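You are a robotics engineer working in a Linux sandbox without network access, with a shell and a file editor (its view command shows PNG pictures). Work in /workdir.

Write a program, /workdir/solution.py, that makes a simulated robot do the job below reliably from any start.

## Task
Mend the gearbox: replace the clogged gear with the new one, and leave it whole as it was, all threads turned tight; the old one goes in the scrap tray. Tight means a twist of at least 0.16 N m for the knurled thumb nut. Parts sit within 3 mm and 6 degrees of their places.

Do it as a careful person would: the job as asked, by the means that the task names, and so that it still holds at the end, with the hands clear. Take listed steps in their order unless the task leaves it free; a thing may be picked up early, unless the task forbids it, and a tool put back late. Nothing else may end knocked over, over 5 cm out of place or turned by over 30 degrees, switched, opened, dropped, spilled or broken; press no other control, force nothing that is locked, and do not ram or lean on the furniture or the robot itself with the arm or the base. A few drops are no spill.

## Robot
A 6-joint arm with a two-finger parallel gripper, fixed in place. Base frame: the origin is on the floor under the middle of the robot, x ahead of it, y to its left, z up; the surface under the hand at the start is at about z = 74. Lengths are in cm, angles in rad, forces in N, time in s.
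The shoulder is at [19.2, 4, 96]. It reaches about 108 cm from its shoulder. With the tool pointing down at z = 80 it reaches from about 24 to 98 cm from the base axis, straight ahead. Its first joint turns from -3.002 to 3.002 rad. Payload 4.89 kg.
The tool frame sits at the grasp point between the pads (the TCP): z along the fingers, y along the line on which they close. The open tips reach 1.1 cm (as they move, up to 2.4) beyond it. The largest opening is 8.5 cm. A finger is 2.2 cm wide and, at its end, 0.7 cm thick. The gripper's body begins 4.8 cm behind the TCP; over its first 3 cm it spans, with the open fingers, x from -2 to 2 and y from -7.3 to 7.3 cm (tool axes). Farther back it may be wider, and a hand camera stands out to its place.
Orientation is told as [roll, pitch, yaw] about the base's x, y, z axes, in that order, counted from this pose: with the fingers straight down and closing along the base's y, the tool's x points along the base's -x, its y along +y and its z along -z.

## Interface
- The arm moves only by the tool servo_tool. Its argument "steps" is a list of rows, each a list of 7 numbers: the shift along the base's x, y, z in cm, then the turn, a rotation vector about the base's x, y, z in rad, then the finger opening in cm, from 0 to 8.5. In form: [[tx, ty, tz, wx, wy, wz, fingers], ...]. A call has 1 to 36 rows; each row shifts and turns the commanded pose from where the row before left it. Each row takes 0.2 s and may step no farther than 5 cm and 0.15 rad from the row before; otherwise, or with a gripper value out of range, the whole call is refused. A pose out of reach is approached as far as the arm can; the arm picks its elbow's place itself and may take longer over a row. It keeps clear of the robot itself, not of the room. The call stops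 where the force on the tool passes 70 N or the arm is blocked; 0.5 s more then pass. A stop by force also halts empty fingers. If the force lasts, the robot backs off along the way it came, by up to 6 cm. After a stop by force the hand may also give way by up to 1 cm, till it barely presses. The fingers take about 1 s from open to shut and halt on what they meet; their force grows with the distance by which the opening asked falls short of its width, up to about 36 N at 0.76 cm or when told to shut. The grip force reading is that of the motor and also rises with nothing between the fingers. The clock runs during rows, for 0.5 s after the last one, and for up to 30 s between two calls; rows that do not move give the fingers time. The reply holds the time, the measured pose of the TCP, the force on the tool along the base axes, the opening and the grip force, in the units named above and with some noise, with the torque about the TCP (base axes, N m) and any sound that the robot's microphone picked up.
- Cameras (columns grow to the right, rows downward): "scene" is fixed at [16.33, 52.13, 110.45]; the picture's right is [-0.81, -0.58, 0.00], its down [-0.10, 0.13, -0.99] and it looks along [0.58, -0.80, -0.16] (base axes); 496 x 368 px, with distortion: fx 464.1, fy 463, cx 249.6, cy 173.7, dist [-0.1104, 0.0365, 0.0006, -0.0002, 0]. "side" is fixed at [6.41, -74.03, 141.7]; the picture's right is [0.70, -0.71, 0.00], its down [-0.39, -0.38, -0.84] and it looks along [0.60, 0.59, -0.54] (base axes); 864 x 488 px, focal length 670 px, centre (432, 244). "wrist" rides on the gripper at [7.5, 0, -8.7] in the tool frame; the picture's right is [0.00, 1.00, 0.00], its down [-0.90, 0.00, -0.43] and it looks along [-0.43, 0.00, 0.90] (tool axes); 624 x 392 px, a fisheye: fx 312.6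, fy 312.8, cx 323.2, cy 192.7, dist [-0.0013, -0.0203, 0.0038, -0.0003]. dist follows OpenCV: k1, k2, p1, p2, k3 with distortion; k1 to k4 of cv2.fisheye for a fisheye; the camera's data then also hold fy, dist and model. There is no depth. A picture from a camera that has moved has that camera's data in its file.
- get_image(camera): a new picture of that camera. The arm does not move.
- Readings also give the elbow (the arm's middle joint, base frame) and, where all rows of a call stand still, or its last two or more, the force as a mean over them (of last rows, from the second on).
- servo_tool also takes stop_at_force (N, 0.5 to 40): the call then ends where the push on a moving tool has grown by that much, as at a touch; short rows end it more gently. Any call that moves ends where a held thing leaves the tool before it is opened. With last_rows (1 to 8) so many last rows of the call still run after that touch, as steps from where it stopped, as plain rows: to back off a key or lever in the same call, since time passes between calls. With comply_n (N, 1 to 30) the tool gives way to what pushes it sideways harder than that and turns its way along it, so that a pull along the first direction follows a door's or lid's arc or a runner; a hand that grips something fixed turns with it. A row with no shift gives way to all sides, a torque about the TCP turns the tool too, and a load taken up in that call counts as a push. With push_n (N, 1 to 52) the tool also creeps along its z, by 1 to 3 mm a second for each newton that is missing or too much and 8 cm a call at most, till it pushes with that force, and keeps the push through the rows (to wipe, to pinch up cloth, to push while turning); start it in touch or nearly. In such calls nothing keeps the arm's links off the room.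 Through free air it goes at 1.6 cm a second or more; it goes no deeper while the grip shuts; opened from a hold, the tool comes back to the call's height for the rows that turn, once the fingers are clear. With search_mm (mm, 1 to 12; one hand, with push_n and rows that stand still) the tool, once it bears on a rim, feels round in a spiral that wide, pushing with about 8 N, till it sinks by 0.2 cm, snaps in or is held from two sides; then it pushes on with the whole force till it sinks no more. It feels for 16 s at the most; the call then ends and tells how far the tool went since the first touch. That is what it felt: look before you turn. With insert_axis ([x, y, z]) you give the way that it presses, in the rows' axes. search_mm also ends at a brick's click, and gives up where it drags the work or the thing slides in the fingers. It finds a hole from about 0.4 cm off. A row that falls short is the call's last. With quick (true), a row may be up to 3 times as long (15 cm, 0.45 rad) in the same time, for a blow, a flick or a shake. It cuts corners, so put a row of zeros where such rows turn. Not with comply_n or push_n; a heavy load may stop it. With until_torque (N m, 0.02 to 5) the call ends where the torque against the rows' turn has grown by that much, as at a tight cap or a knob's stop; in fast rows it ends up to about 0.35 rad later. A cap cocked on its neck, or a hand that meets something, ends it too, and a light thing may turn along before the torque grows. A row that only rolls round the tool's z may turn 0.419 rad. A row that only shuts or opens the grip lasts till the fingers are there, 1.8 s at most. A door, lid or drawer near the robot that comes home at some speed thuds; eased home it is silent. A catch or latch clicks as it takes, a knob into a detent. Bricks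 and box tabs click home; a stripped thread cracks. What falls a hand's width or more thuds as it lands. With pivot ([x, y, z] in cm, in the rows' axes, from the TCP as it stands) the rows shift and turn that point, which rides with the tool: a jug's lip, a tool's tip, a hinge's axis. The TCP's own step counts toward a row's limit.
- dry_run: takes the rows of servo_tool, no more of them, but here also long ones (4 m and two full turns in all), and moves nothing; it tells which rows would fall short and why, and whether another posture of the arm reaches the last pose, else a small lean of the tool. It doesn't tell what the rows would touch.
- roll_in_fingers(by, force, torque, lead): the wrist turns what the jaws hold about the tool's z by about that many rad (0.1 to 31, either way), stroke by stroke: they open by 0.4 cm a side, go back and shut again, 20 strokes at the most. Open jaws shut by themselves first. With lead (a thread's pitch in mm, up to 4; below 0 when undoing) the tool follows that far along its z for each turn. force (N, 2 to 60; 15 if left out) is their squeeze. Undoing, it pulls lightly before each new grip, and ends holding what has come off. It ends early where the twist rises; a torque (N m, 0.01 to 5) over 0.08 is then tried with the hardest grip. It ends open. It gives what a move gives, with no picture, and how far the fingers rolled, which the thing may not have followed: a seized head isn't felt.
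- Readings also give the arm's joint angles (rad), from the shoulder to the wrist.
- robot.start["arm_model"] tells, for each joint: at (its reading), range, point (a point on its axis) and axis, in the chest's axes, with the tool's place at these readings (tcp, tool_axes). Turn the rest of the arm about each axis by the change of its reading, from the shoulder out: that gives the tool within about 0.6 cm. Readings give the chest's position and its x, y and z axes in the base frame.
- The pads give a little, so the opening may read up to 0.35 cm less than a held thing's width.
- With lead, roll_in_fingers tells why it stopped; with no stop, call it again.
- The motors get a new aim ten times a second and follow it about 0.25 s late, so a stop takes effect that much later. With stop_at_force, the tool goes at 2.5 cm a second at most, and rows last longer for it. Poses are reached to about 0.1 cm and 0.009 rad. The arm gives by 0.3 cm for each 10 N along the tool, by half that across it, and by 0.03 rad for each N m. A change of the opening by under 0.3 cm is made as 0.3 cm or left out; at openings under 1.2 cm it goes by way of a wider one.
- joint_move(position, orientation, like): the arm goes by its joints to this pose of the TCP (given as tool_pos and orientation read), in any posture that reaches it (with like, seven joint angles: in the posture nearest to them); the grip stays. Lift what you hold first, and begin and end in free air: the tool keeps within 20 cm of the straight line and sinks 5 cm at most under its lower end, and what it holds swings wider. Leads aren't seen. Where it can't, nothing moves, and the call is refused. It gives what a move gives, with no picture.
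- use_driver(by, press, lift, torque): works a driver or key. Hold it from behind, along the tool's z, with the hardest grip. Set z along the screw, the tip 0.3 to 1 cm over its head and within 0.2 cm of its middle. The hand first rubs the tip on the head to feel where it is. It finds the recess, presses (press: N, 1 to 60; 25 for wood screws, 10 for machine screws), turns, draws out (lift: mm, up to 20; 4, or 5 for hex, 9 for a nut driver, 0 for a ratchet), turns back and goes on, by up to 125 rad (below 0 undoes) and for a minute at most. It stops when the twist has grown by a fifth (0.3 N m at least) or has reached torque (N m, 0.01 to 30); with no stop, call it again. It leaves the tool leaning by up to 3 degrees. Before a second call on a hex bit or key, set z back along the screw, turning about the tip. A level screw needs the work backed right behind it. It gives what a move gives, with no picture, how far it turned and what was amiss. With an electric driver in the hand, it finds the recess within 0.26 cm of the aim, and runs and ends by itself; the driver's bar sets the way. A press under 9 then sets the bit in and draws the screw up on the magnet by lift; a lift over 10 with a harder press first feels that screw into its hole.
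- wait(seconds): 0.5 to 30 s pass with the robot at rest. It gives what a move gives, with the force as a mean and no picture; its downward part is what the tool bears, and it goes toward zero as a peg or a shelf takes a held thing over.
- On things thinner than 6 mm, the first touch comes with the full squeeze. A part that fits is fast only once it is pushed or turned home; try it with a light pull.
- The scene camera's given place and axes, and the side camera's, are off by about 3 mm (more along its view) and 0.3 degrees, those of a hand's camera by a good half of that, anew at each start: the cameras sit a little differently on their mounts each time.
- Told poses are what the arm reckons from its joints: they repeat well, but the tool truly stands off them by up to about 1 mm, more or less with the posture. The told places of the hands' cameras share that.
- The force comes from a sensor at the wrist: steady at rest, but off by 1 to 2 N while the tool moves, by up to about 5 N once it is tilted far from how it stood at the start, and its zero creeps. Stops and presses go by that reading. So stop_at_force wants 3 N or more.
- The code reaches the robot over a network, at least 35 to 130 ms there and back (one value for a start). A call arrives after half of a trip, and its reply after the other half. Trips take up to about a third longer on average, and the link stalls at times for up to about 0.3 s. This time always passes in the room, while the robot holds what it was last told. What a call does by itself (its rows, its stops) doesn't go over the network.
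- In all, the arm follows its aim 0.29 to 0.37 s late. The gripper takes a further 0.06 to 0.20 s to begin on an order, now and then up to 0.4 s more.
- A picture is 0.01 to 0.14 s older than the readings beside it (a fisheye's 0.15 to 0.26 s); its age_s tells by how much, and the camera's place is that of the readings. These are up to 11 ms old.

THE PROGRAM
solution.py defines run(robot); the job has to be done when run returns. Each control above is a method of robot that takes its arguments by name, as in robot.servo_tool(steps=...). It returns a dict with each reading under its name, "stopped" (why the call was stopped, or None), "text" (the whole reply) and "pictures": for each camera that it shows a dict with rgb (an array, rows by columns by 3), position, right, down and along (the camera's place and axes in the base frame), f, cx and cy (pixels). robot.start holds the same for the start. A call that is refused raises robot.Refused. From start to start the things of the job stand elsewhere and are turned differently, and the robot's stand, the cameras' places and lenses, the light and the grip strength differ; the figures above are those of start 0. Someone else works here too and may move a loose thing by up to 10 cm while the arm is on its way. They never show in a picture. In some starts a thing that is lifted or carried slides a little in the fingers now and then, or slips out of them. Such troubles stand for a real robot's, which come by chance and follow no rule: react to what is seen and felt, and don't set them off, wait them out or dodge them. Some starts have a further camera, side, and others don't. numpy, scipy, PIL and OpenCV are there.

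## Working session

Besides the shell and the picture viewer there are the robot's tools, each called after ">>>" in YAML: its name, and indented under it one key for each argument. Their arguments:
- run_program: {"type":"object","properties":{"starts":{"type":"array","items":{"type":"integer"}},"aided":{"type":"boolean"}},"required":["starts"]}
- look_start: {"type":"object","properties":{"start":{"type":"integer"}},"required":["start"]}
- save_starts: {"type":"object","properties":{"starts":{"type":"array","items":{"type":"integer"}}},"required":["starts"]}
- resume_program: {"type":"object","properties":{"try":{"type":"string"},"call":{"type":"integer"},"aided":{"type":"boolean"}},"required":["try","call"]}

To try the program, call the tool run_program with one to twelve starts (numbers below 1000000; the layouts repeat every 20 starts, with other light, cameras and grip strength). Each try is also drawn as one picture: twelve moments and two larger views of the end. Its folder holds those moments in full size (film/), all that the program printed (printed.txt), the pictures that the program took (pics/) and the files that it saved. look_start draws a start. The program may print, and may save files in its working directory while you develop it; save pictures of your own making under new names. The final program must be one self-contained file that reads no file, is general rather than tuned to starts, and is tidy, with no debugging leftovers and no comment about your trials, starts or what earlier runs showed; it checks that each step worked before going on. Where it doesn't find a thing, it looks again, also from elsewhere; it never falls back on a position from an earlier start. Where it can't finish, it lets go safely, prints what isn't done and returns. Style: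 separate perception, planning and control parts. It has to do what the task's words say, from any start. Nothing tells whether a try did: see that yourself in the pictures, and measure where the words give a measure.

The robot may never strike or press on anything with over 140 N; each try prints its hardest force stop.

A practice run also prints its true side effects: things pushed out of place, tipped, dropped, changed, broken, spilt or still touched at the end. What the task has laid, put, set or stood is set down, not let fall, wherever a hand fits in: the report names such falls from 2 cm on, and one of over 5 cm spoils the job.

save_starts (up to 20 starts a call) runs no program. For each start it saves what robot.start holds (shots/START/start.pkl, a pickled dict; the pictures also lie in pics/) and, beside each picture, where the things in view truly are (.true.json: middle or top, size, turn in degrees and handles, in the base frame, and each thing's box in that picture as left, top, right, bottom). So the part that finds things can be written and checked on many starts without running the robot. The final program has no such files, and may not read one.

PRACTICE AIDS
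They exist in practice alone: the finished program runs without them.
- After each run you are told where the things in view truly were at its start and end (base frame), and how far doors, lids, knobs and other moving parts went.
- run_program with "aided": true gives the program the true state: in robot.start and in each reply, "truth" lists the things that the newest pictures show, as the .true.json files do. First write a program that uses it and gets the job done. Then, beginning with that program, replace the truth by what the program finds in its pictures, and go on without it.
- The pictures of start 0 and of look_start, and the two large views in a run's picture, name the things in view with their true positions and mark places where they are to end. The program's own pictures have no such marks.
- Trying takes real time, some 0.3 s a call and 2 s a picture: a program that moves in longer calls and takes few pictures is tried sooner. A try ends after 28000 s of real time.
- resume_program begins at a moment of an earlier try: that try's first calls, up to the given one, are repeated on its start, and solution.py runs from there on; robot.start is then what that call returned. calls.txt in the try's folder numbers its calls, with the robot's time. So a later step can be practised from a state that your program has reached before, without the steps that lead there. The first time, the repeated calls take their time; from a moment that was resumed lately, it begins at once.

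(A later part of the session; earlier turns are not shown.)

```bash
cd /workdir; wc -l src/*.py shim.py; cat src/a_models.py
```

```text
  375 src/a_models.py
  445 src/b_view.py
  329 src/c_plan.py
  141 src/d_arm.py
  553 src/e_job.py
   90 shim.py
 1933 total
"""Mends the extruder gearbox: strips it, swaps the clogged gear and builds it up again.

Lengths are in cm, angles in rad, forces in N. A pose is a 4 x 4 matrix in the base frame.
"""
from collections import namedtuple
from functools import cached_property, lru_cache
from itertools import product

import cv2
import numpy as np
from scipy import ndimage
from scipy.spatial import ConvexHull
from scipy.spatial.transform import Rotation


# ======================================================================================
# Geometry and the shapes of the things
# ======================================================================================

def pose_of(position=(0, 0, 0), turn=(0, 0, 0)):
    """The pose with this position and this rotation vector."""
    pose = np.eye(4)
    pose[:3, :3] = Rotation.from_rotvec(np.array(turn, float)).as_matrix()
    pose[:3, 3] = position
    return pose


def level_pose(x, y, z, yaw=0.0):
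    return pose_of((x, y, z), (0, 0, yaw))


def shifted(pose, shift):
    return pose_of(shift) @ pose


def raised(pose, height):
    return shifted(pose, (0, 0, height))


def turned(pose, turn, pivot=None):
    """The pose turned by a rotation vector about a pivot, or else about its own origin."""
    pivot = pose[:3, 3] if pivot is None else pivot
    return pose_of(pivot, turn) @ shifted(pose, -pivot)


def inverse(pose):
    return np.linalg.inv(pose)


def transform(pose, points):
    return np.asarray(points, float) @ pose[:3, :3].T + pose[:3, 3]


def turn_between(start, end):
    return Rotation.from_matrix(end[:3, :3] @ start[:3, :3].T).as_rotvec()


def yaw_of(pose):
    return np.arctan2(pose[1, 0], pose[0, 0])


def tilt_of(pose):
    return np.arccos(np.clip(pose[2, 2], -1, 1))


def wrap(angle, period=2 * np.pi):
    return (angle + period / 2) % period - period / 2


def length(vector):
    return float(np.linalg.norm(vector))


def unit(vector):
    return np.asarray(vector) / length(vector)


UP = np.array([0.0, 0.0, 1.0])
FINGERS_DOWN = pose_of(turn=(0, np.pi, 0))
QUARTER, HALF = np.pi / 2, np.pi
NOMINAL_TABLE, OPEN = 74.0, 8.5
SLACK = 1.1  # by how much the fingers stand wider than a part on their way to it
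TRAVEL_HEIGHT = 17.5  # of the TCP over the table: whatever the hand carries clears the gearbox

TABLE, HAND, BORE, GREEN, ORANGE, BLACK, BRASS, RED, CLOGGED, WHITE, SILVER, STEEL = range(12)
END_FACE = 100  # added to the paint where the flat end of a cylinder is lit unlike its side

Solid = namedtuple("Solid", "round x y half_x half_y bottom top paint sharp")


def box(x, y, half_x, half_y, bottom, top, paint, sharp=True):
    return Solid(False, x, y, half_x, half_y, bottom, top, paint, sharp)


def cylinder(x, y, radius, bottom, top, paint, sharp=True):
    return Solid(True, x, y, radius, radius, bottom, top, paint, sharp)


def circle_points(x, y, z, radius, spacing):
    angle = np.linspace(0, 2 * np.pi, max(20, int(2 * np.pi * radius / spacing)), endpoint=False)
    cos, sin, zero = np.cos(angle), np.sin(angle), np.zeros_like(angle)
    return np.c_[x + radius * cos, y + radius * sin, z + zero, -sin, cos, zero]


def line_points(start, end, spacing):
    start, span = np.array(start, float), np.subtract(end, start)
    count = max(1, int(length(span) / spacing))
    share = (np.arange(count)[:, None] + 1) / (count + 1)
    return np.c_[start + share * span, np.tile(span / length(span), (count, 1))]


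def circle_crossing(origin, rays, x, y, radius):
    """Where each ray enters and leaves each endless upright cylinder."""
    dx, dy = origin[0] - x, origin[1] - y
    square = rays[:, :1] ** 2 + rays[:, 1:2] ** 2
    middle = -(rays[:, :1] * dx + rays[:, 1:2] * dy) / square
    gap = middle ** 2 - (dx ** 2 + dy ** 2 - radius ** 2) / square
    half = np.where(gap > 0, np.sqrt(np.abs(gap)), -1e6)
    return middle - half, middle + half


class Shape:
    """A union of boxes and upright cylinders, with upright bores (x, y, radius) through it."""

    EDGE_SPACING = 0.16

    def __init__(self, solids, bores=()):
        self.solids, self.bores = solids, np.array(bores, float).reshape(-1, 3)
        self.low = np.array([(s.x - s.half_x, s.y - s.half_y, s.bottom) for s in solids])
        self.high = np.array([(s.x + s.half_x, s.y + s.half_y, s.top) for s in solids])
        self.round = np.array([s.round for s in solids])
        self.paints = np.array([s.paint for s in solids])
        self.sharp = np.array([s.sharp for s in solids])
        self.centre = (self.low.min(0) + self.high.max(0)) / 2
        self.size = self.high.max(0) - self.low.min(0)
        self.faceted = self.round & np.isin(self.paints, (BRASS, WHITE, SILVER))

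    def distances(self, points):
        """The signed distance of each point from each solid."""
        offset = np.abs(points[:, None] - (self.low + self.high) / 2)
        half = (self.high - self.low) / 2
        beyond = offset - half
        radial = np.hypot(offset[..., 0], offset[..., 1]) - half[:, 0]
        beyond[:, self.round, :2] = np.stack([radial, np.full_like(radial, -1e3)], -1)[:, self.round]
        return np.linalg.norm(np.maximum(beyond, 0), axis=2) + np.minimum(beyond.max(2), 0)

    def edges_of(self, s):
        """Points and tangents along the edges of one solid."""
        step = self.EDGE_SPACING
        if s.round:
            return np.vstack([circle_points(s.x, s.y, z, s.half_x, step) for z in (s.bottom, s.top)])
        corners = [(s.x + i * s.half_x, s.y + j * s.half_y)
                   for i, j in ((-1, -1), (1, -1), (1, 1), (-1, 1))]
        lines = [(*corner, z, 0, 0, 1) for corner in corners for z in (s.bottom, s.top)]
        for first, second in zip(corners, corners[1:] + corners[:1]):
            lines += [line_points((*first, z), (*second, z), step) for z in (s.bottom, s.top)]
            lines.append(line_points((*first, s.bottom), (*first, s.top), step))
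        return np.vstack(lines)

    def exposed(self, edges, index):
        """Those edge points of a solid that no other solid covers."""
        others = np.delete(self.distances(edges[:, :3]), index, axis=1)
        return edges[(others > -0.01).all(1)]

    @cached_property
    def skeleton(self):
        """Points along the edges of all solids."""
        return np.vstack([self.edges_of(s) for s in self.solids])[:, :3]

    @cached_property
    def hull(self):
        """The outermost points, which are enough to tell how low the shape reaches in any pose."""
        return self.skeleton[ConvexHull(self.skeleton).vertices]

    @cached_property
    def edges(self):
        """Points and tangents along all sharp edges."""
        found = [self.exposed(self.edges_of(s), i) for i, s in enumerate(self.solids) if s.sharp]
        for x, y, radius in self.bores:
            pierced = [s for s in self.solids if abs(x - s.x) < s.half_x and abs(y - s.y) < s.half_y]
            for z in (min(s.bottom for s in pierced), max(s.top for s in pierced)):
                found.append(circle_points(x, y, z, radius, self.EDGE_SPACING / 3))
        return np.vstack(found)

    def outlines(self, eye):
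        """The sharp edges together with the flanks of the cylinders as seen from the eye."""
        found = [self.edges]
        for s in self.solids:
            distance = np.hypot(eye[0] - s.x, eye[1] - s.y)
            if s.round and s.sharp and distance > 1.2 * s.half_x:
                for side in (-1, 1):
                    angle = np.arctan2(eye[1] - s.y, eye[0] - s.x) + side * np.arccos(s.half_x / distance)
                    foot = (s.x + s.half_x * np.cos(angle), s.y + s.half_x * np.sin(angle))
                    found.append(line_points((*foot, s.bottom), (*foot, s.top), self.EDGE_SPACING))
        return np.vstack(found)

    def cast(self, origin, rays):
        """The depth, the paint and the solid that each ray meets first; a miss is infinitely deep."""
        rays = np.where(np.abs(rays) < 1e-9, 1e-9, rays)
        first, second = (self.low - origin) / rays[:, None], (self.high - origin) / rays[:, None]
        near, far = np.minimum(first, second), np.maximum(first, second)
        if self.round.any():
            middle = (self.low + self.high)[self.round] / 2
            radius = (self.high - self.low)[self.round, 0] / 2
            near[:, self.round, 0], far[:, self.round, 0] = circle_crossing(
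                origin, rays, middle[:, 0], middle[:, 1], radius)
        paint = self.paints + END_FACE * (self.faceted & (near.argmax(2) == 2))
        near, far = near.max(2), far.min(2)
        for bore in self.bores:
            enter, leave = circle_crossing(origin, rays, *bore)
            inside = (near > enter) & (near < leave)
            near = np.where(inside, leave, near)
            paint = np.where(inside & (paint != BLACK), BORE, paint)
        depth = np.where((near < far) & (near > 0), near, np.inf)
        nearest = np.arange(len(rays)), depth.argmin(1)
        return depth[nearest], paint[nearest], nearest[1]


Body = namedtuple("Body", "shape pose")


def joined(bodies):
    """One shape from bodies that are only shifted against each other; bores are left out."""
    solids = []
    for shape, pose in bodies:
        x, y, z = pose[:3, 3]
        solids += [s._replace(x=s.x + x, y=s.y + y, bottom=s.bottom + z, top=s.top + z)
                   for s in shape.solids]
    return Shape(solids)


def middle_of(body):
    return transform(body.pose, body.shape.centre)


def bottom_of(body):
    return transform(body.pose, body.shape.hull)[:, 2].min()


def resting(body, spot):
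    """The body's pose, shifted so that its middle is over the spot and it rests on that level."""
    middle = middle_of(body)
    return shifted(body.pose, (spot[0] - middle[0], spot[1] - middle[1], spot[2] - bottom_of(body)))


# Heights on the gearbox count from the table; x runs through both studs, y towards the pinion.
STUDS = (-4.2, 4.2)
PLATE_TOP, PINION_TOP, SHAFT_TOP, STUD_TOP, GEARBOX_TOP = 5.8, 8.3, 9.2, 10.85, 12.5

FRAME = Shape(
    [box(0, 1.0, 6.12, 5.93, 0, 1.05, STEEL),
     box(0, 1.05, 4.2, 3.6, 1.05, 5.05, STEEL, sharp=False),
     box(0, 1.1, 5.32, 4.42, 5.05, PLATE_TOP, GREEN),
     cylinder(0, 3.15, 0.9, 7.2, PINION_TOP, BRASS, sharp=False),
     cylinder(0, 3.15, 0.25, PLATE_TOP, 7.2, STEEL, sharp=False),
     cylinder(0, 0, 0.25, PLATE_TOP, SHAFT_TOP, STEEL, sharp=False)]
    + [cylinder(x, 0, 0.245, PLATE_TOP, 10.65, STEEL) for x in STUDS])

NEW_GEAR = Shape([cylinder(0, 0, 0.885, 0, 1.4, BRASS)], [(0, 0, 0.27)])

OLD_GEAR = Shape([cylinder(0, 0, 0.885, 0, 1.4, CLOGGED)], [(0, 0, 0.27)])

GUIDE = Shape(
    [box(x, 0, 1.745, 1.38, 0, 1.73, ORANGE) for x in (-2.915, 2.915)]
    + [cylinder(x, 0, 0.785, 0, 1.73, ORANGE) for x in STUDS]
    + [cylinder(0, 0, 1.39, 1.47, 1.73, ORANGE), box(0, -1.71, 1.14, 1.16, 1.47, 1.73, ORANGE),
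       box(-4.95, -0.95, 0.3, 0.2, 0.5, 0.9, WHITE, sharp=False)],
    [(x, 0, 0.29) for x in STUDS] + [(0, 0, 0.33)])

WHEEL = Shape(
    [cylinder(0, 0, 2.5, 0, 0.75, WHITE, sharp=False), cylinder(0, 0, 0.9, 0.75, 1.75, WHITE)],
    [(0, 0, 0.275)])

COVER = Shape(
    [box(0, 0, 3.57, 2.67, 1.86, 2.12, GREEN), box(0, 0, 1.2, 2.7, 1.2, 2.1, GREEN, sharp=False)]
    + [box(x, 0, 0.46, 1.36, 0, 2.12, GREEN) for x in STUDS]
    + [cylinder(x, 0, 0.785, 0, 2.12, GREEN) for x in STUDS],
    [(x, 0, 0.29) for x in STUDS])

FAN = Shape(
    [box(0, 0, 1.99, 1.99, 0.25, 1.35, BLACK), box(0, 0, 3.7, 1.09, 0, 0.25, BLACK)]
    + [cylinder(x, 0, 1.09, 0, 0.25, BLACK) for x in STUDS],
    [(x, 0, 0.27) for x in STUDS])

NUT = Shape([cylinder(0, 0, 1.18, 1.38, 2.47, SILVER), cylinder(0, 0, 0.6, 0, 1.38, SILVER)],
            [(0, 0, 0.255)])

TRAY_FLOOR = 0.4
TRAY = Shape(
    [box(0, 0, 4.1, 5.1, 0, TRAY_FLOOR, RED)]
    + [box(x, 0, 0.2, 5.1, 0, 3, RED) for x in (-3.9, 3.9)]
    + [box(0, y, 4.1, 0.2, 0, 3, RED) for y in (-4.9, 4.9)]
    + [box(x, 0, 0.3, 5.5, 2.6, 3, RED) for x in (-4.2, 4.2)]
    + [box(0, y, 4.5, 0.3, 2.6, 3, RED) for y in (-5.2, 5.2)]
    + [box(0, y, 4.1, 0.5, 2.2, 2.6, RED, sharp=False) for y in (-5.9, 5.9)])


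# How a part is held: the middle between the pads in the part's frame, the width there, and the
# axis of the part along which the fingers close (None for any way across a round part).
Hold = namedtuple("Hold", "point width axis")

# holds: the first is the usual one, with the TCP `height` over the part's foot. symmetry: how
# often the part repeats in one turn. seat_yaw: the hand's yaw against the gearbox at the seat.
# entry: the top of what the part slides onto. leans: the turns about x in which it can rest.
# landings: the tilts at which it may be let go on its way to standing upright.
Kind = namedtuple("Kind", "shape paint holds height symmetry seat_yaw entry leans landings")

ROUND, TIPPING_FLAT = 64, (0, 0.5, 0.8, 1.05)
NEW_GEAR_KIND = Kind(NEW_GEAR, BRASS, [Hold((0, 0, 0.7), 1.78, None), Hold((0, 0, 0.7), 1.4, 2)],
                     2.65, ROUND, 1.05, SHAFT_TOP, (0, QUARTER), (0, 0.4))
OLD_GEAR_KIND = NEW_GEAR_KIND._replace(shape=OLD_GEAR, paint=CLOGGED)
GUIDE_KIND = Kind(GUIDE, ORANGE, [Hold((x, 0, 0.87), width, axis)
                                  for width, axis in ((2.8, 1), (1.73, 2)) for x in (2.4, -2.4)],
                  3.0, 1, 0, STUD_TOP, (0, HALF, -QUARTER, QUARTER), TIPPING_FLAT)
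WHEEL_KIND = Kind(WHEEL, WHITE, [Hold((0, 0, 1.3), 1.8, None), Hold((0, 0, 0.38), 5.05, None)],
                  3.2, 32, 0, SHAFT_TOP, (0, HALF, 2.6), (*TIPPING_FLAT, 1.23))
COVER_KIND = Kind(COVER, GREEN, [Hold((0, 0, 1.65), 5.4, 1)]
                  + [Hold((x, 0, 1.06), width, axis) for width, axis in ((2.72, 1), (2.12, 2)) for x in STUDS],
                  3.4, 2, 0, STUD_TOP, (0, HALF, QUARTER), TIPPING_FLAT)
FAN_KIND = Kind(FAN, BLACK, [Hold((0, 0, 0.75), 4.0, 1), Hold((0, 0, 0.68), 1.35, 2)]
                + [Hold((x, 0, 0.12), 2.18, 1) for x in (-3.7, 3.7)],
                2.5, 2, 0, STUD_TOP, (0, HALF, QUARTER), TIPPING_FLAT)
NUT_KIND = Kind(NUT, SILVER, [Hold((0, 0, 1.92), 2.35, None), Hold((0, 0, 0.55), 1.2, None),
                              Hold((0, 0, 1.23), 2.47, 2)],
                3.75, ROUND, 0, STUD_TOP, (0, HALF, QUARTER, 1.17), (0, QUARTER))
TRAY_KIND = Kind(TRAY, RED, [], None, 2, None, None, (0,), ())

# From the bottom up: each part's name, kind and seat on the gearbox.
STACK = [("clogged gear", OLD_GEAR_KIND, (0, 0, PLATE_TOP)),
         ("filament guide", GUIDE_KIND, (0, 0, PLATE_TOP)),
         ("large gear", WHEEL_KIND, (0, 0, 7.55)),
         ("gear cover", COVER_KIND, (0, 0, 7.55)),
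         ("fan bracket", FAN_KIND, (0, 0, 9.7)),
         ("first thumb nut", NUT_KIND, (STUDS[1], 0, 10.0)),
         ("second thumb nut", NUT_KIND, (STUDS[0], 0, 10.0))]


def attitudes(leans, symmetry):
    """Rotations, some 15 degrees apart, that cover the ways in which a thing can rest."""
    found = []
    for lean in leans:
        span = 2 * np.pi / (symmetry if np.isclose(lean % HALF, 0) else 1)
        found += [level_pose(0, 0, 0, yaw) @ pose_of(turn=(lean, 0, 0)) for yaw in np.arange(0, span, 0.262)]
    return found


def any_attitudes(symmetry):
    """Rotations that are spread over all that there are."""
    turns = Rotation.random(max(900 // symmetry, 160), random_state=0).as_rotvec()
    return [pose_of(turn=turn) for turn in turns]


def tip_reach(opening):
    """How far the fingertips reach beyond the TCP at this opening."""
    return float(np.interp(opening, [0, 2.4, 4, 5.5, 7, 8.5], [2.41, 2.39, 2.24, 1.99, 1.6, 1.07]))


@lru_cache(maxsize=None)
def hand_shape(opening):
    """The fingers, their links and the gripper's body in the tool frame."""
    tip, half = tip_reach(opening), opening / 2
    solids = [box(0, 0, 2.2, 7.3, -7.8, -4.6, HAND)]
    for side in (-1, 1):
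        inner = min(half, 0.6 * half + 0.8) - 0.1
        solids += [box(0, side * (half + 0.36), 1.16, 0.42, tip - 3.9, tip + 0.05, HAND),
                   box(0, side * (half + 1.1), 1.1, 0.45, tip - 3.9, tip - 0.75, HAND),
                   box(0, side * (inner + 7.3) / 2, 2.0, (7.3 - inner) / 2, -5, tip - 3.5, HAND)]
    return Shape(solids)


WRIST = Shape([cylinder(0, 0, 4.6, -depth - 3, -depth, HAND) for depth in np.arange(7.8, 30, 3)]
              + [box(7.5, 0, 2.0, 2.4, -12.5, -7.6, HAND), box(-5, 0, 1.2, 2.2, -14, -9, HAND)])
JOINT = Shape([cylinder(0, 0, 6, -6, 6, HAND)])
SHOULDER, ARM_OFFSET = np.array([6.0, 0.0, 96.0]), 13.4  # the arm works in a plane beside this point
WRIST_DEPTH, WRIST_LINK = 24.2, 10.0  # from the TCP to the last joint, and from there to the one before
```

```bash
cd /workdir; cat src/b_view.py
```

```text
# ======================================================================================
# Perception
# ======================================================================================

class Mount:
    """What is learnt about the hand camera: a shift and a turn off its told place, and by how
    many pixels bright areas spread into dark ones."""

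    SPREAD = np.array([0.15, 0.15, 0.3, 0.004, 0.004, 0.004, 0.3])

    def __init__(self):
        self.error = np.zeros(7)


class View:
    """One picture of the hand camera, with its geometry and the hand that stands in it."""

    def __init__(self, picture, mount, hand, carried=()):
        self.mount, self.hand, self.carried = mount, hand, carried
        self.told = np.eye(4)
        self.told[:3] = np.array([picture[k] for k in ("right", "down", "along", "position")]).T
        self.told[:3, :3] = Rotation.from_matrix(self.told[:3, :3]).as_matrix()
        self.rgb = cv2.GaussianBlur(np.asarray(picture["rgb"], np.float32), (0, 0), 0.6)
        self.focal = np.array([picture["f"], picture["fy"]])
        self.middle = np.array([picture["cx"], picture["cy"]]) - 0.5
        self.angles = np.linspace(0, 1.4, 1500)
        lens = np.polyval([*picture["dist"][::-1], 1], self.angles ** 2)
        self.radii = np.maximum.accumulate(self.angles * lens)

    @property
    def pose(self):
        return self.told @ pose_of(self.mount.error[:3], self.mount.error[3:6])

    @property
    def eye(self):
        return self.pose[:3, 3]

    def project(self, points):
        local = transform(inverse(self.pose), points)
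        across = np.hypot(local[..., 0], local[..., 1]) + 1e-9
        radius = np.interp(np.arctan2(across, local[..., 2]), self.angles, self.radii, right=1e3)
        return self.middle + self.focal * local[..., :2] * (radius / across)[..., None]

    def rays(self, pixels):
        flat = (np.asarray(pixels, float) - self.middle) / self.focal
        radius = np.hypot(flat[..., 0], flat[..., 1])[..., None] + 1e-9
        angle = np.interp(radius, self.radii, self.angles)
        return np.concatenate([flat * np.sin(angle) / radius, np.cos(angle)], -1) @ self.pose[:3, :3].T

    def on_level(self, pixels, height):
        """The points at this height that the pixels show."""
        rays = self.rays(pixels)
        return self.eye + rays * ((height - self.eye[2]) / np.minimum(rays[..., 2:], -1e-3))

    def shows(self, pixels, margin=6):
        """Whether the pixels lie well inside the picture and its lens circle."""
        inside = ((pixels >= margin) & (pixels < np.array(self.rgb.shape[1::-1]) - margin)).all(-1)
        return inside & (np.linalg.norm((pixels - self.middle) / self.focal, axis=-1) < 0.96)

    def cast(self, pixels, bodies):
        """The depth, the paint and the index of the body that each pixel should show."""
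        rays, eye = self.rays(pixels), self.eye
        depth, paint = np.full(len(rays), np.inf), np.full(len(rays), TABLE)
        owner = np.full(len(rays), -1)
        for index, body in enumerate([*bodies, self.hand, *self.carried]):
            centre, size = middle_of(body) - eye, length(body.shape.size)
            close = np.flatnonzero(centre @ centre - (rays @ centre) ** 2 < size ** 2 / 4)
            if len(close):
                hit, colour, _ = body.shape.cast(transform(inverse(body.pose), eye),
                                                 rays[close] @ body.pose[:3, :3])
                nearer = hit < depth[close]
                close = close[nearer]
                depth[close], paint[close], owner[close] = hit[nearer], colour[nearer], index
        return depth, paint, owner

    def pixels_round(self, points, margin=0, count=600):
        """An even grid of about so many pixels over the box in which the points appear."""
        corners = np.clip(self.project(points), 0, self.rgb.shape[1::-1])
        low, high = corners.min(0) - margin, corners.max(0) + margin
        step = max(1, int(np.sqrt(np.prod(high - low) / count)))
        grid = np.mgrid[int(low[0]):int(high[0]):step, int(low[1]):int(high[1]):step].reshape(2, -1).T
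        return grid[self.shows(grid)]

    def explained(self, bodies):
        """The pixels whose colour is accounted for by the hand or a known body at or next to them."""
        height, width = self.rgb.shape[:2]
        grid = np.moveaxis(np.mgrid[1:height:3, 1:width:3], 0, -1)[..., ::-1]
        shown = self.cast(grid.reshape(-1, 2), bodies)[1].reshape(grid.shape[:2]) % END_FACE
        found = np.zeros((height, width), bool)
        for paint in np.unique(shown[shown != TABLE]):
            region = cv2.dilate((shown == paint).astype(np.uint8), np.ones((3, 3)))
            found |= (cv2.resize(region, (width, height)) > 0) & self.masks.get(paint, True)
        return found

    @cached_property
    def edges(self):
        """The picture's edges as thin lines; see edge_field."""
        field = edge_field(self.rgb)
        thin = cv2.Canny(self.rgb.astype(np.uint8), 14, 20, L2gradient=True) > 0
        return field * (thin / np.hypot(np.linalg.norm(field, axis=2), 3))[..., None].astype(np.float32)

    @cached_property
    def masks(self):
        """For each paint the pixels that could show it, judged against the table's colour."""
        brightness = self.rgb.mean(2)
        table = np.median(self.rgb[brightness > 0.6 * np.percentile(brightness, 90)], axis=0)
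        relative = (self.rgb + 4) / (table + 4)
        hue, saturation, value = np.moveaxis(cv2.cvtColor(relative, cv2.COLOR_RGB2HSV), 2, 0)
        hue = wrap(hue, 360)
        warmth = np.log(relative[..., 0] / relative[..., 2])
        bare = (saturation < 0.25) & (warmth < 0.09) & (relative[..., 1] < 1.09 * relative[..., 2])
        surround = cv2.medianBlur(np.where(bare & (value > 0.7), 150 * value, 150).clip(0, 255).astype(np.uint8), 61)
        bare &= 150 * value < 1.12 * surround  # polished metal may mirror the lamps
        strong = (saturation > 0.45) & (value > 0.15)
        grey = ~(bare & (value > 0.4)) & (saturation < 0.4)
        return {TABLE: bare & (value > 0.4),
                GREEN: (saturation > 0.2) & (value > 0.16) & (hue > 100) & (hue < 175),
                ORANGE: strong & (hue > 12) & (hue < 31),
                BRASS: (saturation > 0.3) & (value > 0.15) & (hue > 26) & (hue < 62),
                RED: strong & (np.abs(hue) < 13),
                CLOGGED: (saturation > 0.3) & (hue > -13) & (hue < 65) & ((hue < 13) | (value < 0.36)),
                BLACK: (value < 0.22) | (grey & (value < 0.65)),
                WHITE: grey & (value > 0.3),
                SILVER: grey}


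def edge_field(image):
    """For each pixel a vector as long as the slope, at twice its angle: so either side may be bright."""
    across, down = (cv2.Sobel(image, -1, *order, scale=1 / 8) for order in ((1, 0), (0, 1)))
    xx, yy, xy = (across ** 2).sum(2), (down ** 2).sum(2), (across * down).sum(2)
    return np.dstack([xx - yy, 2 * xy]) / np.sqrt(xx + yy + 1e-6)[..., None]


def sample(image, pixels):
    """The image's values at pixel positions, which have any shape that ends in 2."""
    flat = pixels.reshape(-1, 2).astype(np.float32)
    padded = np.pad(flat, ((0, 1000 - len(flat) % 1000), (0, 0))).reshape(-1, 1000, 2)
    values = cv2.remap(image, padded, None, cv2.INTER_LINEAR, borderMode=cv2.BORDER_REPLICATE)
    return values.reshape(-1, image.shape[2])[:len(flat)].reshape(*pixels.shape[:-1], image.shape[2])


Contour = namedtuple("Contour", "points pixels normals")


def visible_contour(view, body, others):
    """The points of a body's edges at which two different paints should meet in the view."""
    edges = body.shape.outlines(transform(inverse(body.pose), view.eye))
    world = transform(body.pose, edges[:, :3])
    pixels = view.project(world)
    along = view.project(world + 0.01 * edges[:, 3:] @ body.pose[:3, :3].T) - pixels
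    normals = along[:, ::-1] * (1, -1) / (np.linalg.norm(along, axis=1, keepdims=True) + 1e-12)
    keep = np.flatnonzero(view.shows(pixels))
    probes = pixels[keep] + np.array([0, -0.7, 0.7, -2.5, 2.5])[:, None, None] * normals[keep]
    depth, paint, _ = view.cast(probes.reshape(-1, 2), [body, *others])
    depth, paint = depth.reshape(5, -1), paint.reshape(5, -1)
    unhidden = depth[0] > np.linalg.norm(world[keep] - view.eye, axis=1) - 0.03
    clean = (paint[1] != paint[2]) & (paint[1] == paint[3]) & (paint[2] == paint[4])
    keep = keep[unhidden & clean & (paint != HAND).all(0)]
    return Contour(edges[keep, :3], pixels[keep], normals[keep])


def nearest_edges(view, contour, reach):
    """For each contour point the picture's edge across it: its offset, weight and bright side."""
    steps = np.arange(-reach - 1, reach + 1.01, 0.5)
    line = contour.pixels[:, None] + steps[:, None] * contour.normals[:, None]
    sideways = contour.normals[:, None, ::-1] * (1, -1)
    profile = sum(sample(view.rgb, line + side * sideways) for side in (-1, 0, 1)) / 3
    change = profile[:, 2:] - profile[:, :-2]
    slope = np.linalg.norm(change, axis=2) / np.sqrt(3)
    before, here, after = slope[:, :-2], slope[:, 1:-1], slope[:, 2:]
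    appeal = np.sqrt(here) * ((here >= before) & (here > after)) * np.exp(-(steps[2:-2] / reach) ** 2)
    best = np.arange(len(appeal)), appeal.argmax(1)
    bend = np.minimum(before[best] - 2 * here[best] + after[best], -1e-6)
    offset = steps[2:-2][best[1]] + 0.25 * np.clip((before[best] - after[best]) / bend, -2, 2)
    weight = np.clip((here[best] - 2.5) / 8, 0, 1) * (appeal[best] > 0)
    return offset, weight, np.sign(change[:, 1:-1][best].sum(1))


# How far a thing may be shifted along and turned about x, y and z from where it is expected.
ON_TABLE = (1.0, 1.0, 0.002, 0.002, 0.002, 0.3)
ON_STUDS = (0.05, 0.05, 0.3, 0.01, 0.01, 0.01)
IN_FINGERS = (0.3, 0.03, 0.3, 0.003, 0.05, 0.01)
ANYHOW = (0.5, 0.5, 0.5, 0.15, 0.15, 0.15)


def fit_pose(views, body, others, spread=ON_TABLE, axes=np.eye(3), reaches=(6, 4, 2, 2), learn=False):
    """Lays a body's contour on the edges in the views and returns its pose.

    spread tells how far the body may be shifted along and turned about the axes. With learn,
    the camera's mount is fitted too."""
    mount, pivot = views[0].mount, middle_of(body)
    prior = np.concatenate([spread, Mount.SPREAD]) if learn else np.array(spread)
    state = np.concatenate([np.zeros(6), mount.error]) if learn else np.zeros(6)

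    def apply(values):
        if learn:
            mount.error = values[6:]
        return shifted(turned(body.pose, axes @ values[3:6], pivot), axes @ values[:3])

    def misfit(values):
        pose = apply(values)
        return np.concatenate(
            [((view.project(transform(pose, contour.points)) - contour.pixels) * contour.normals).sum(1)
             - offset - bright * mount.error[6]
             for view, contour, (offset, _, bright) in zip(views, contours, edges)])

    for reach in reaches:
        contours = [visible_contour(view, Body(body.shape, apply(state)), others) for view in views]
        edges = [nearest_edges(view, contour, reach) for view, contour in zip(views, contours)]
        # Neighbouring points share their errors, so a whole view counts as few measurements.
        trust = np.concatenate([weight * 150 / (len(weight) + 30) for _, weight, _ in edges])
        residual = misfit(state)
        slopes = np.array([misfit(state + nudge) - residual for nudge in 1e-4 * np.eye(len(state))]) / 1e-4
        step = np.zeros(len(state))
        for scale in reach * np.array([1, 0.7, 0.5, 0.35, 0.3, 0.3]):
            weighted = slopes * trust / (1 + ((residual + step @ slopes) / scale) ** 2)
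            step = -np.linalg.solve(weighted @ slopes.T + np.diag(prior ** -2.0),
                                    weighted @ residual + state / prior ** 2)
        state = state + step
    return apply(state)


def edge_support(views, body, others):
    """The share of the body's contour that the pictures confirm."""
    offset, weight, _ = np.hstack([nearest_edges(view, visible_contour(view, body, others), 2.5)
                                   for view in views])
    return float(np.sum((np.abs(offset) < 1.3) & (weight > 0.15)) / (len(offset) + 4))


def colour_support(views, body, others):
    """The share of the body's coloured area that has its colour in the pictures."""
    agreeing = []
    for view in views:
        pixels = view.pixels_round(transform(body.pose, body.shape.hull))
        _, paint, owner = view.cast(pixels, [body, *others])
        agreeing += [view.masks[colour][y, x]
                     for (x, y), colour in zip(pixels[owner == 0], paint[owner == 0] % END_FACE)
                     if colour in view.masks]
    return float(np.sum(agreeing) / (len(agreeing) + 4))


Sighting = namedtuple("Sighting", "pose edges colour")


def sighting(views, body, others, **options):
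    """The body's pose as fitted to the views, with the evidence for it."""
    body = Body(body.shape, fit_pose(views, body, others, **options))
    return Sighting(body.pose, edge_support(views, body, others), colour_support(views, body, others))


def convincing(seen):
    return seen is not None and seen.edges > 0.55 and seen.colour > 0.3


def merit(seen):
    return seen.edges + 0.3 * seen.colour


def polished(views, shape, seen, others, spread=ON_TABLE):
    """Fits a sighting anew from a few pixels off to each side for as long as that improves it."""
    step = 6 * length(seen.pose[:3, 3] - views[0].eye) / views[0].focal[0]
    while 0.3 < seen.edges < 0.85:
        rival = max((sighting(views, Body(shape, shifted(seen.pose, (x, y, 0))), others, spread=spread)
                     for x, y in ((step, 0), (-step, 0), (0, step), (0, -step))), key=merit)
        if merit(rival) < merit(seen) + 0.03:
            break
        seen = rival
    return seen


def suspects(view, shape, paint, others, level):
    """The points at which the view shows an unexplained patch of the paint that suits the shape."""
    mask = view.masks[paint] & ~view.explained(others)
    mask[mask] = view.shows(np.argwhere(mask)[:, ::-1])
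    mask = cv2.morphologyEx(mask.astype(np.uint8), cv2.MORPH_OPEN, np.ones((3, 3)))
    size = length(shape.size)
    gap = int(0.25 * size * view.focal[0] / (view.eye[2] - level))
    labels = ndimage.label(ndimage.maximum_filter(mask, gap | 1))[0] * mask
    found = []
    for label, window in enumerate(ndimage.find_objects(labels), 1):
        pixels = np.argwhere(labels[window] == label)[:, ::-1] + (window[1].start, window[0].start)
        extent = length(np.ptp(view.on_level(pixels, level + shape.centre[2]), axis=0))
        if 0.3 * size < extent < 2.2 * size and len(pixels) > 12:
            depth, behind, _ = view.cast(pixels[::3], others)
            heights = view.eye[2] + depth * view.rays(pixels[::3])[:, 2]
            support = np.median(np.where(np.isin(behind, (TABLE, HAND)), level, heights))
            found.append(view.on_level(pixels.mean(0), support + shape.centre[2]))
    return found


class Matcher:
    """Slides pictures of a shape over the edges and the paint that the views show round a point."""

    SPAN, REACH = 17, 14  # in cells, to each side: the shape's picture, and how far it slides

    def __init__(self, views, shape, paint, others, point):
        self.shape, self.paint, self.point = shape, paint, point
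        self.cell = length(shape.size) / 30
        steps = self.cell * np.arange(-self.REACH, self.REACH + 1)
        self.shifts = np.array(list(product(steps, steps, steps if len(views) > 1 else [0])))
        self.windows = [self.window(view, others) for view in views]

    def window(self, view, others):
        """A view's evidence on a grid of cells, the rays for the shape's picture and each shift's cell."""
        centre, reach = view.project(self.point), self.REACH
        stride = self.cell * view.focal[0] / length(self.point - view.eye)
        steps = stride * np.arange(-self.SPAN - reach, self.SPAN + reach + 1)
        pixels = centre + np.dstack(np.meshgrid(steps, steps))
        colour = np.where(view.masks[self.paint], 0.25 * ~view.explained(others), -0.15)
        evidence = cv2.GaussianBlur(np.dstack([2 * stride * view.edges, colour]).astype(np.float32), (0, 0), 0.8 * stride)
        evidence = sample(evidence, pixels) * view.shows(pixels)[..., None]
        inner = pixels[reach:-reach, reach:-reach].reshape(-1, 2)
        cells = np.round((view.project(self.point + self.shifts) - centre) / stride).astype(int)
        return view.eye, view.rays(inner), view.cast(inner, others)[0], evidence, np.clip(cells + reach, 0, 2 * reach)

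    def match(self, attitude):
        """The best score of the shape in this attitude, and its pose then."""
        pose = shifted(attitude, self.point - transform(attitude, self.shape.centre))
        side, scores = 2 * self.SPAN + 1, 0
        for eye, rays, hidden_from, evidence, cells in self.windows:
            depth, paint, solid = self.shape.cast(transform(inverse(pose), eye), rays @ pose[:3, :3])
            sharp = self.shape.sharp[solid] & (paint != BORE)
            layers = np.c_[paint % END_FACE == self.paint, paint == BORE, sharp, sharp & (paint >= END_FACE)]
            layers = (layers & (depth < hidden_from)[:, None]).reshape(side, side, -1).astype(np.float32)
            outline = edge_field(layers[..., 1:].copy())
            fits = cv2.matchTemplate(evidence, np.dstack([outline, layers[..., 0]]), cv2.TM_CCORR)
            scores = scores + fits[cells[:, 1], cells[:, 0]] - 0.15 * np.linalg.norm(outline, axis=2).sum()
        return scores.max(), shifted(pose, self.shifts[scores.argmax()])

    def swung(self, match):
        """The best match that small turns lead to from this one."""
        for angle in (0.2, 0.2, 0.1):
            for turn in angle * np.vstack([np.eye(3), -np.eye(3)]):
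                match = max(match, self.match(turned(match[1], turn)), key=score_of)
        return match


def score_of(match):
    return match[0]


def best_of(matches, count):
    return sorted(matches, key=score_of)[-count:]


def seen_on_table(view, shape, paint, attitudes, level, others, point):
    """The best sighting of a shape that stands upright on the table near the point, or None."""
    matcher = Matcher([view], shape, paint, others, np.array([*point[:2], level + shape.centre[2]]))
    seen = [sighting([view], Body(shape, pose), others) for _, pose in best_of(map(matcher.match, attitudes), 5)]
    seen = [polished([view], shape, candidate, others) for candidate in sorted(seen, key=merit)[-2:]]
    return max(filter(convincing, seen), key=merit, default=None)


def settled(kind, pose, level):
    """The pose in which the part rests on the level, if it is close to this one; or else None."""
    shape, axis = kind.shape, pose[:3, 2]
    lean = min(np.abs(kind.leans), key=lambda lean: abs(lean - tilt_of(pose)))
    rest = turned(pose, (lean - tilt_of(pose)) * unit(np.cross(UP, axis) + 1e-9))
    rest = resting(Body(shape, rest), (*transform(pose, shape.centre)[:2], level))
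    close = abs(lean - tilt_of(pose)) < 0.25 and abs(bottom_of(Body(shape, pose)) - level) < 0.5
    return rest if close else None


def supported(body, others, level):
    """Whether a body neither floats nor sinks into the table or into the others."""
    points = transform(body.pose, np.vstack([body.shape.skeleton[::3], (body.shape.low + body.shape.high) / 2]))
    gaps = [other.shape.distances(transform(inverse(other.pose), points)).min() for other in others]
    return -0.35 < min([bottom_of(body) - level, *gaps]) < 0.6


def seen_anyhow(views, kind, level, others, point):
    """The best sighting of a part that lies near the point in any way and on anything, or None."""
    shape = kind.shape
    for _ in range(2):
        matcher = Matcher(views, shape, kind.paint, others, point)
        matches = [matcher.match(attitude)
                   for attitude in attitudes(kind.leans, kind.symmetry) + any_attitudes(kind.symmetry)]
        top_score, pose = max(matches, key=score_of)
        point = transform(pose, shape.centre)
        if length(point - matcher.point) < 1.2:
            break

    def worth(seen):
        return seen.edges + 0.5 * matcher.match(seen.pose)[0] / max(top_score, 1)

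    seen = []
    for quarters in range(3 if HALF in kind.leans else 2):  # a small gear is the same upside down
        alike = [match for match in matches if round(tilt_of(match[1]) / QUARTER) == quarters]
        seen += [sighting(views, Body(shape, matcher.swung(match)[1]), others, spread=ANYHOW)
                 for match in best_of(alike, 4)]
    seen = [polished(views, shape, candidate, others, ANYHOW) for candidate in sorted(seen, key=worth)[-3:]]
    rests = [settled(kind, candidate.pose, level) for candidate in seen]
    rests = [sighting(views, Body(shape, pose), others) for pose in rests if pose is not None]
    ranked = [(worth(candidate) + bonus, candidate) for group, bonus in ((seen, 0), (rests, 0.1))
              for candidate in filter(convincing, group) if supported(Body(shape, candidate.pose), others, level)]
    return max(ranked, key=score_of, default=(0, None))[1]


class TableMap:
    """Where bare table was last seen, and where it was ever seen."""

    CELL, STEEPEST, TALLEST = 0.5, 1.8, 28

    def __init__(self):
        self.cells = np.moveaxis(np.mgrid[10:110:self.CELL, -85:70:self.CELL], 0, -1)
        self.bare = np.zeros(self.cells.shape[:2], bool)
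        self.ever_bare = self.bare.copy()
        self.skyline = np.full(self.bare.shape, self.TALLEST)

    def update(self, view, level, bodies):
        points = np.dstack([self.cells, np.full(self.bare.shape, level)])
        pixels = view.project(points)
        seen = view.shows(pixels) & (np.linalg.norm(points - view.eye, axis=2) < 2 * (view.eye[2] - level))
        hidden = np.zeros_like(seen)
        hidden[seen] = np.isfinite(view.cast(pixels[seen], bodies)[0])
        seen &= ~ndimage.binary_dilation(hidden, iterations=3)
        seen[seen] = sample(view.rgb, pixels[seen])[:, 1] < 250
        columns, rows = np.round(pixels[seen]).astype(int).T
        self.bare[seen] = view.masks[TABLE][rows, columns]
        self.ever_bare |= self.bare
        self.skyline = self.bound_heights()

    def bound_heights(self):
        """How high things may stand: nothing on the open table, and ever more the farther from it."""
        labels, _ = ndimage.label(ndimage.binary_opening(self.ever_bare, np.ones((3, 3))))
        table = labels == np.bincount(labels.ravel(), minlength=2)[1:].argmax() + 1
        holes, _ = ndimage.label(~table)
        table |= (np.bincount(holes.ravel()) * self.CELL ** 2 < 400)[holes]
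        return np.minimum(ndimage.distance_transform_edt(~table) * self.CELL * self.STEEPEST, self.TALLEST)

    def room(self):
        """The distance of each cell from the nearest one that isn't known to be bare."""
        specks_removed = ndimage.binary_opening(~self.bare, np.ones((2, 2)))
        return ndimage.distance_transform_edt(np.pad(~specks_removed, 1))[1:-1, 1:-1] * self.CELL

    def under(self, points):
        """The indices of the cells under the points."""
        index = np.round((np.asarray(points)[..., :2] - self.cells[0, 0]) / self.CELL).astype(int)
        return tuple(np.clip(index, 0, np.array(self.bare.shape) - 1).T)

    def covered_share(self, points):
        """The share of the points that lie over something other than bare table."""
        return 1 - self.bare[self.under(points)].mean()
```

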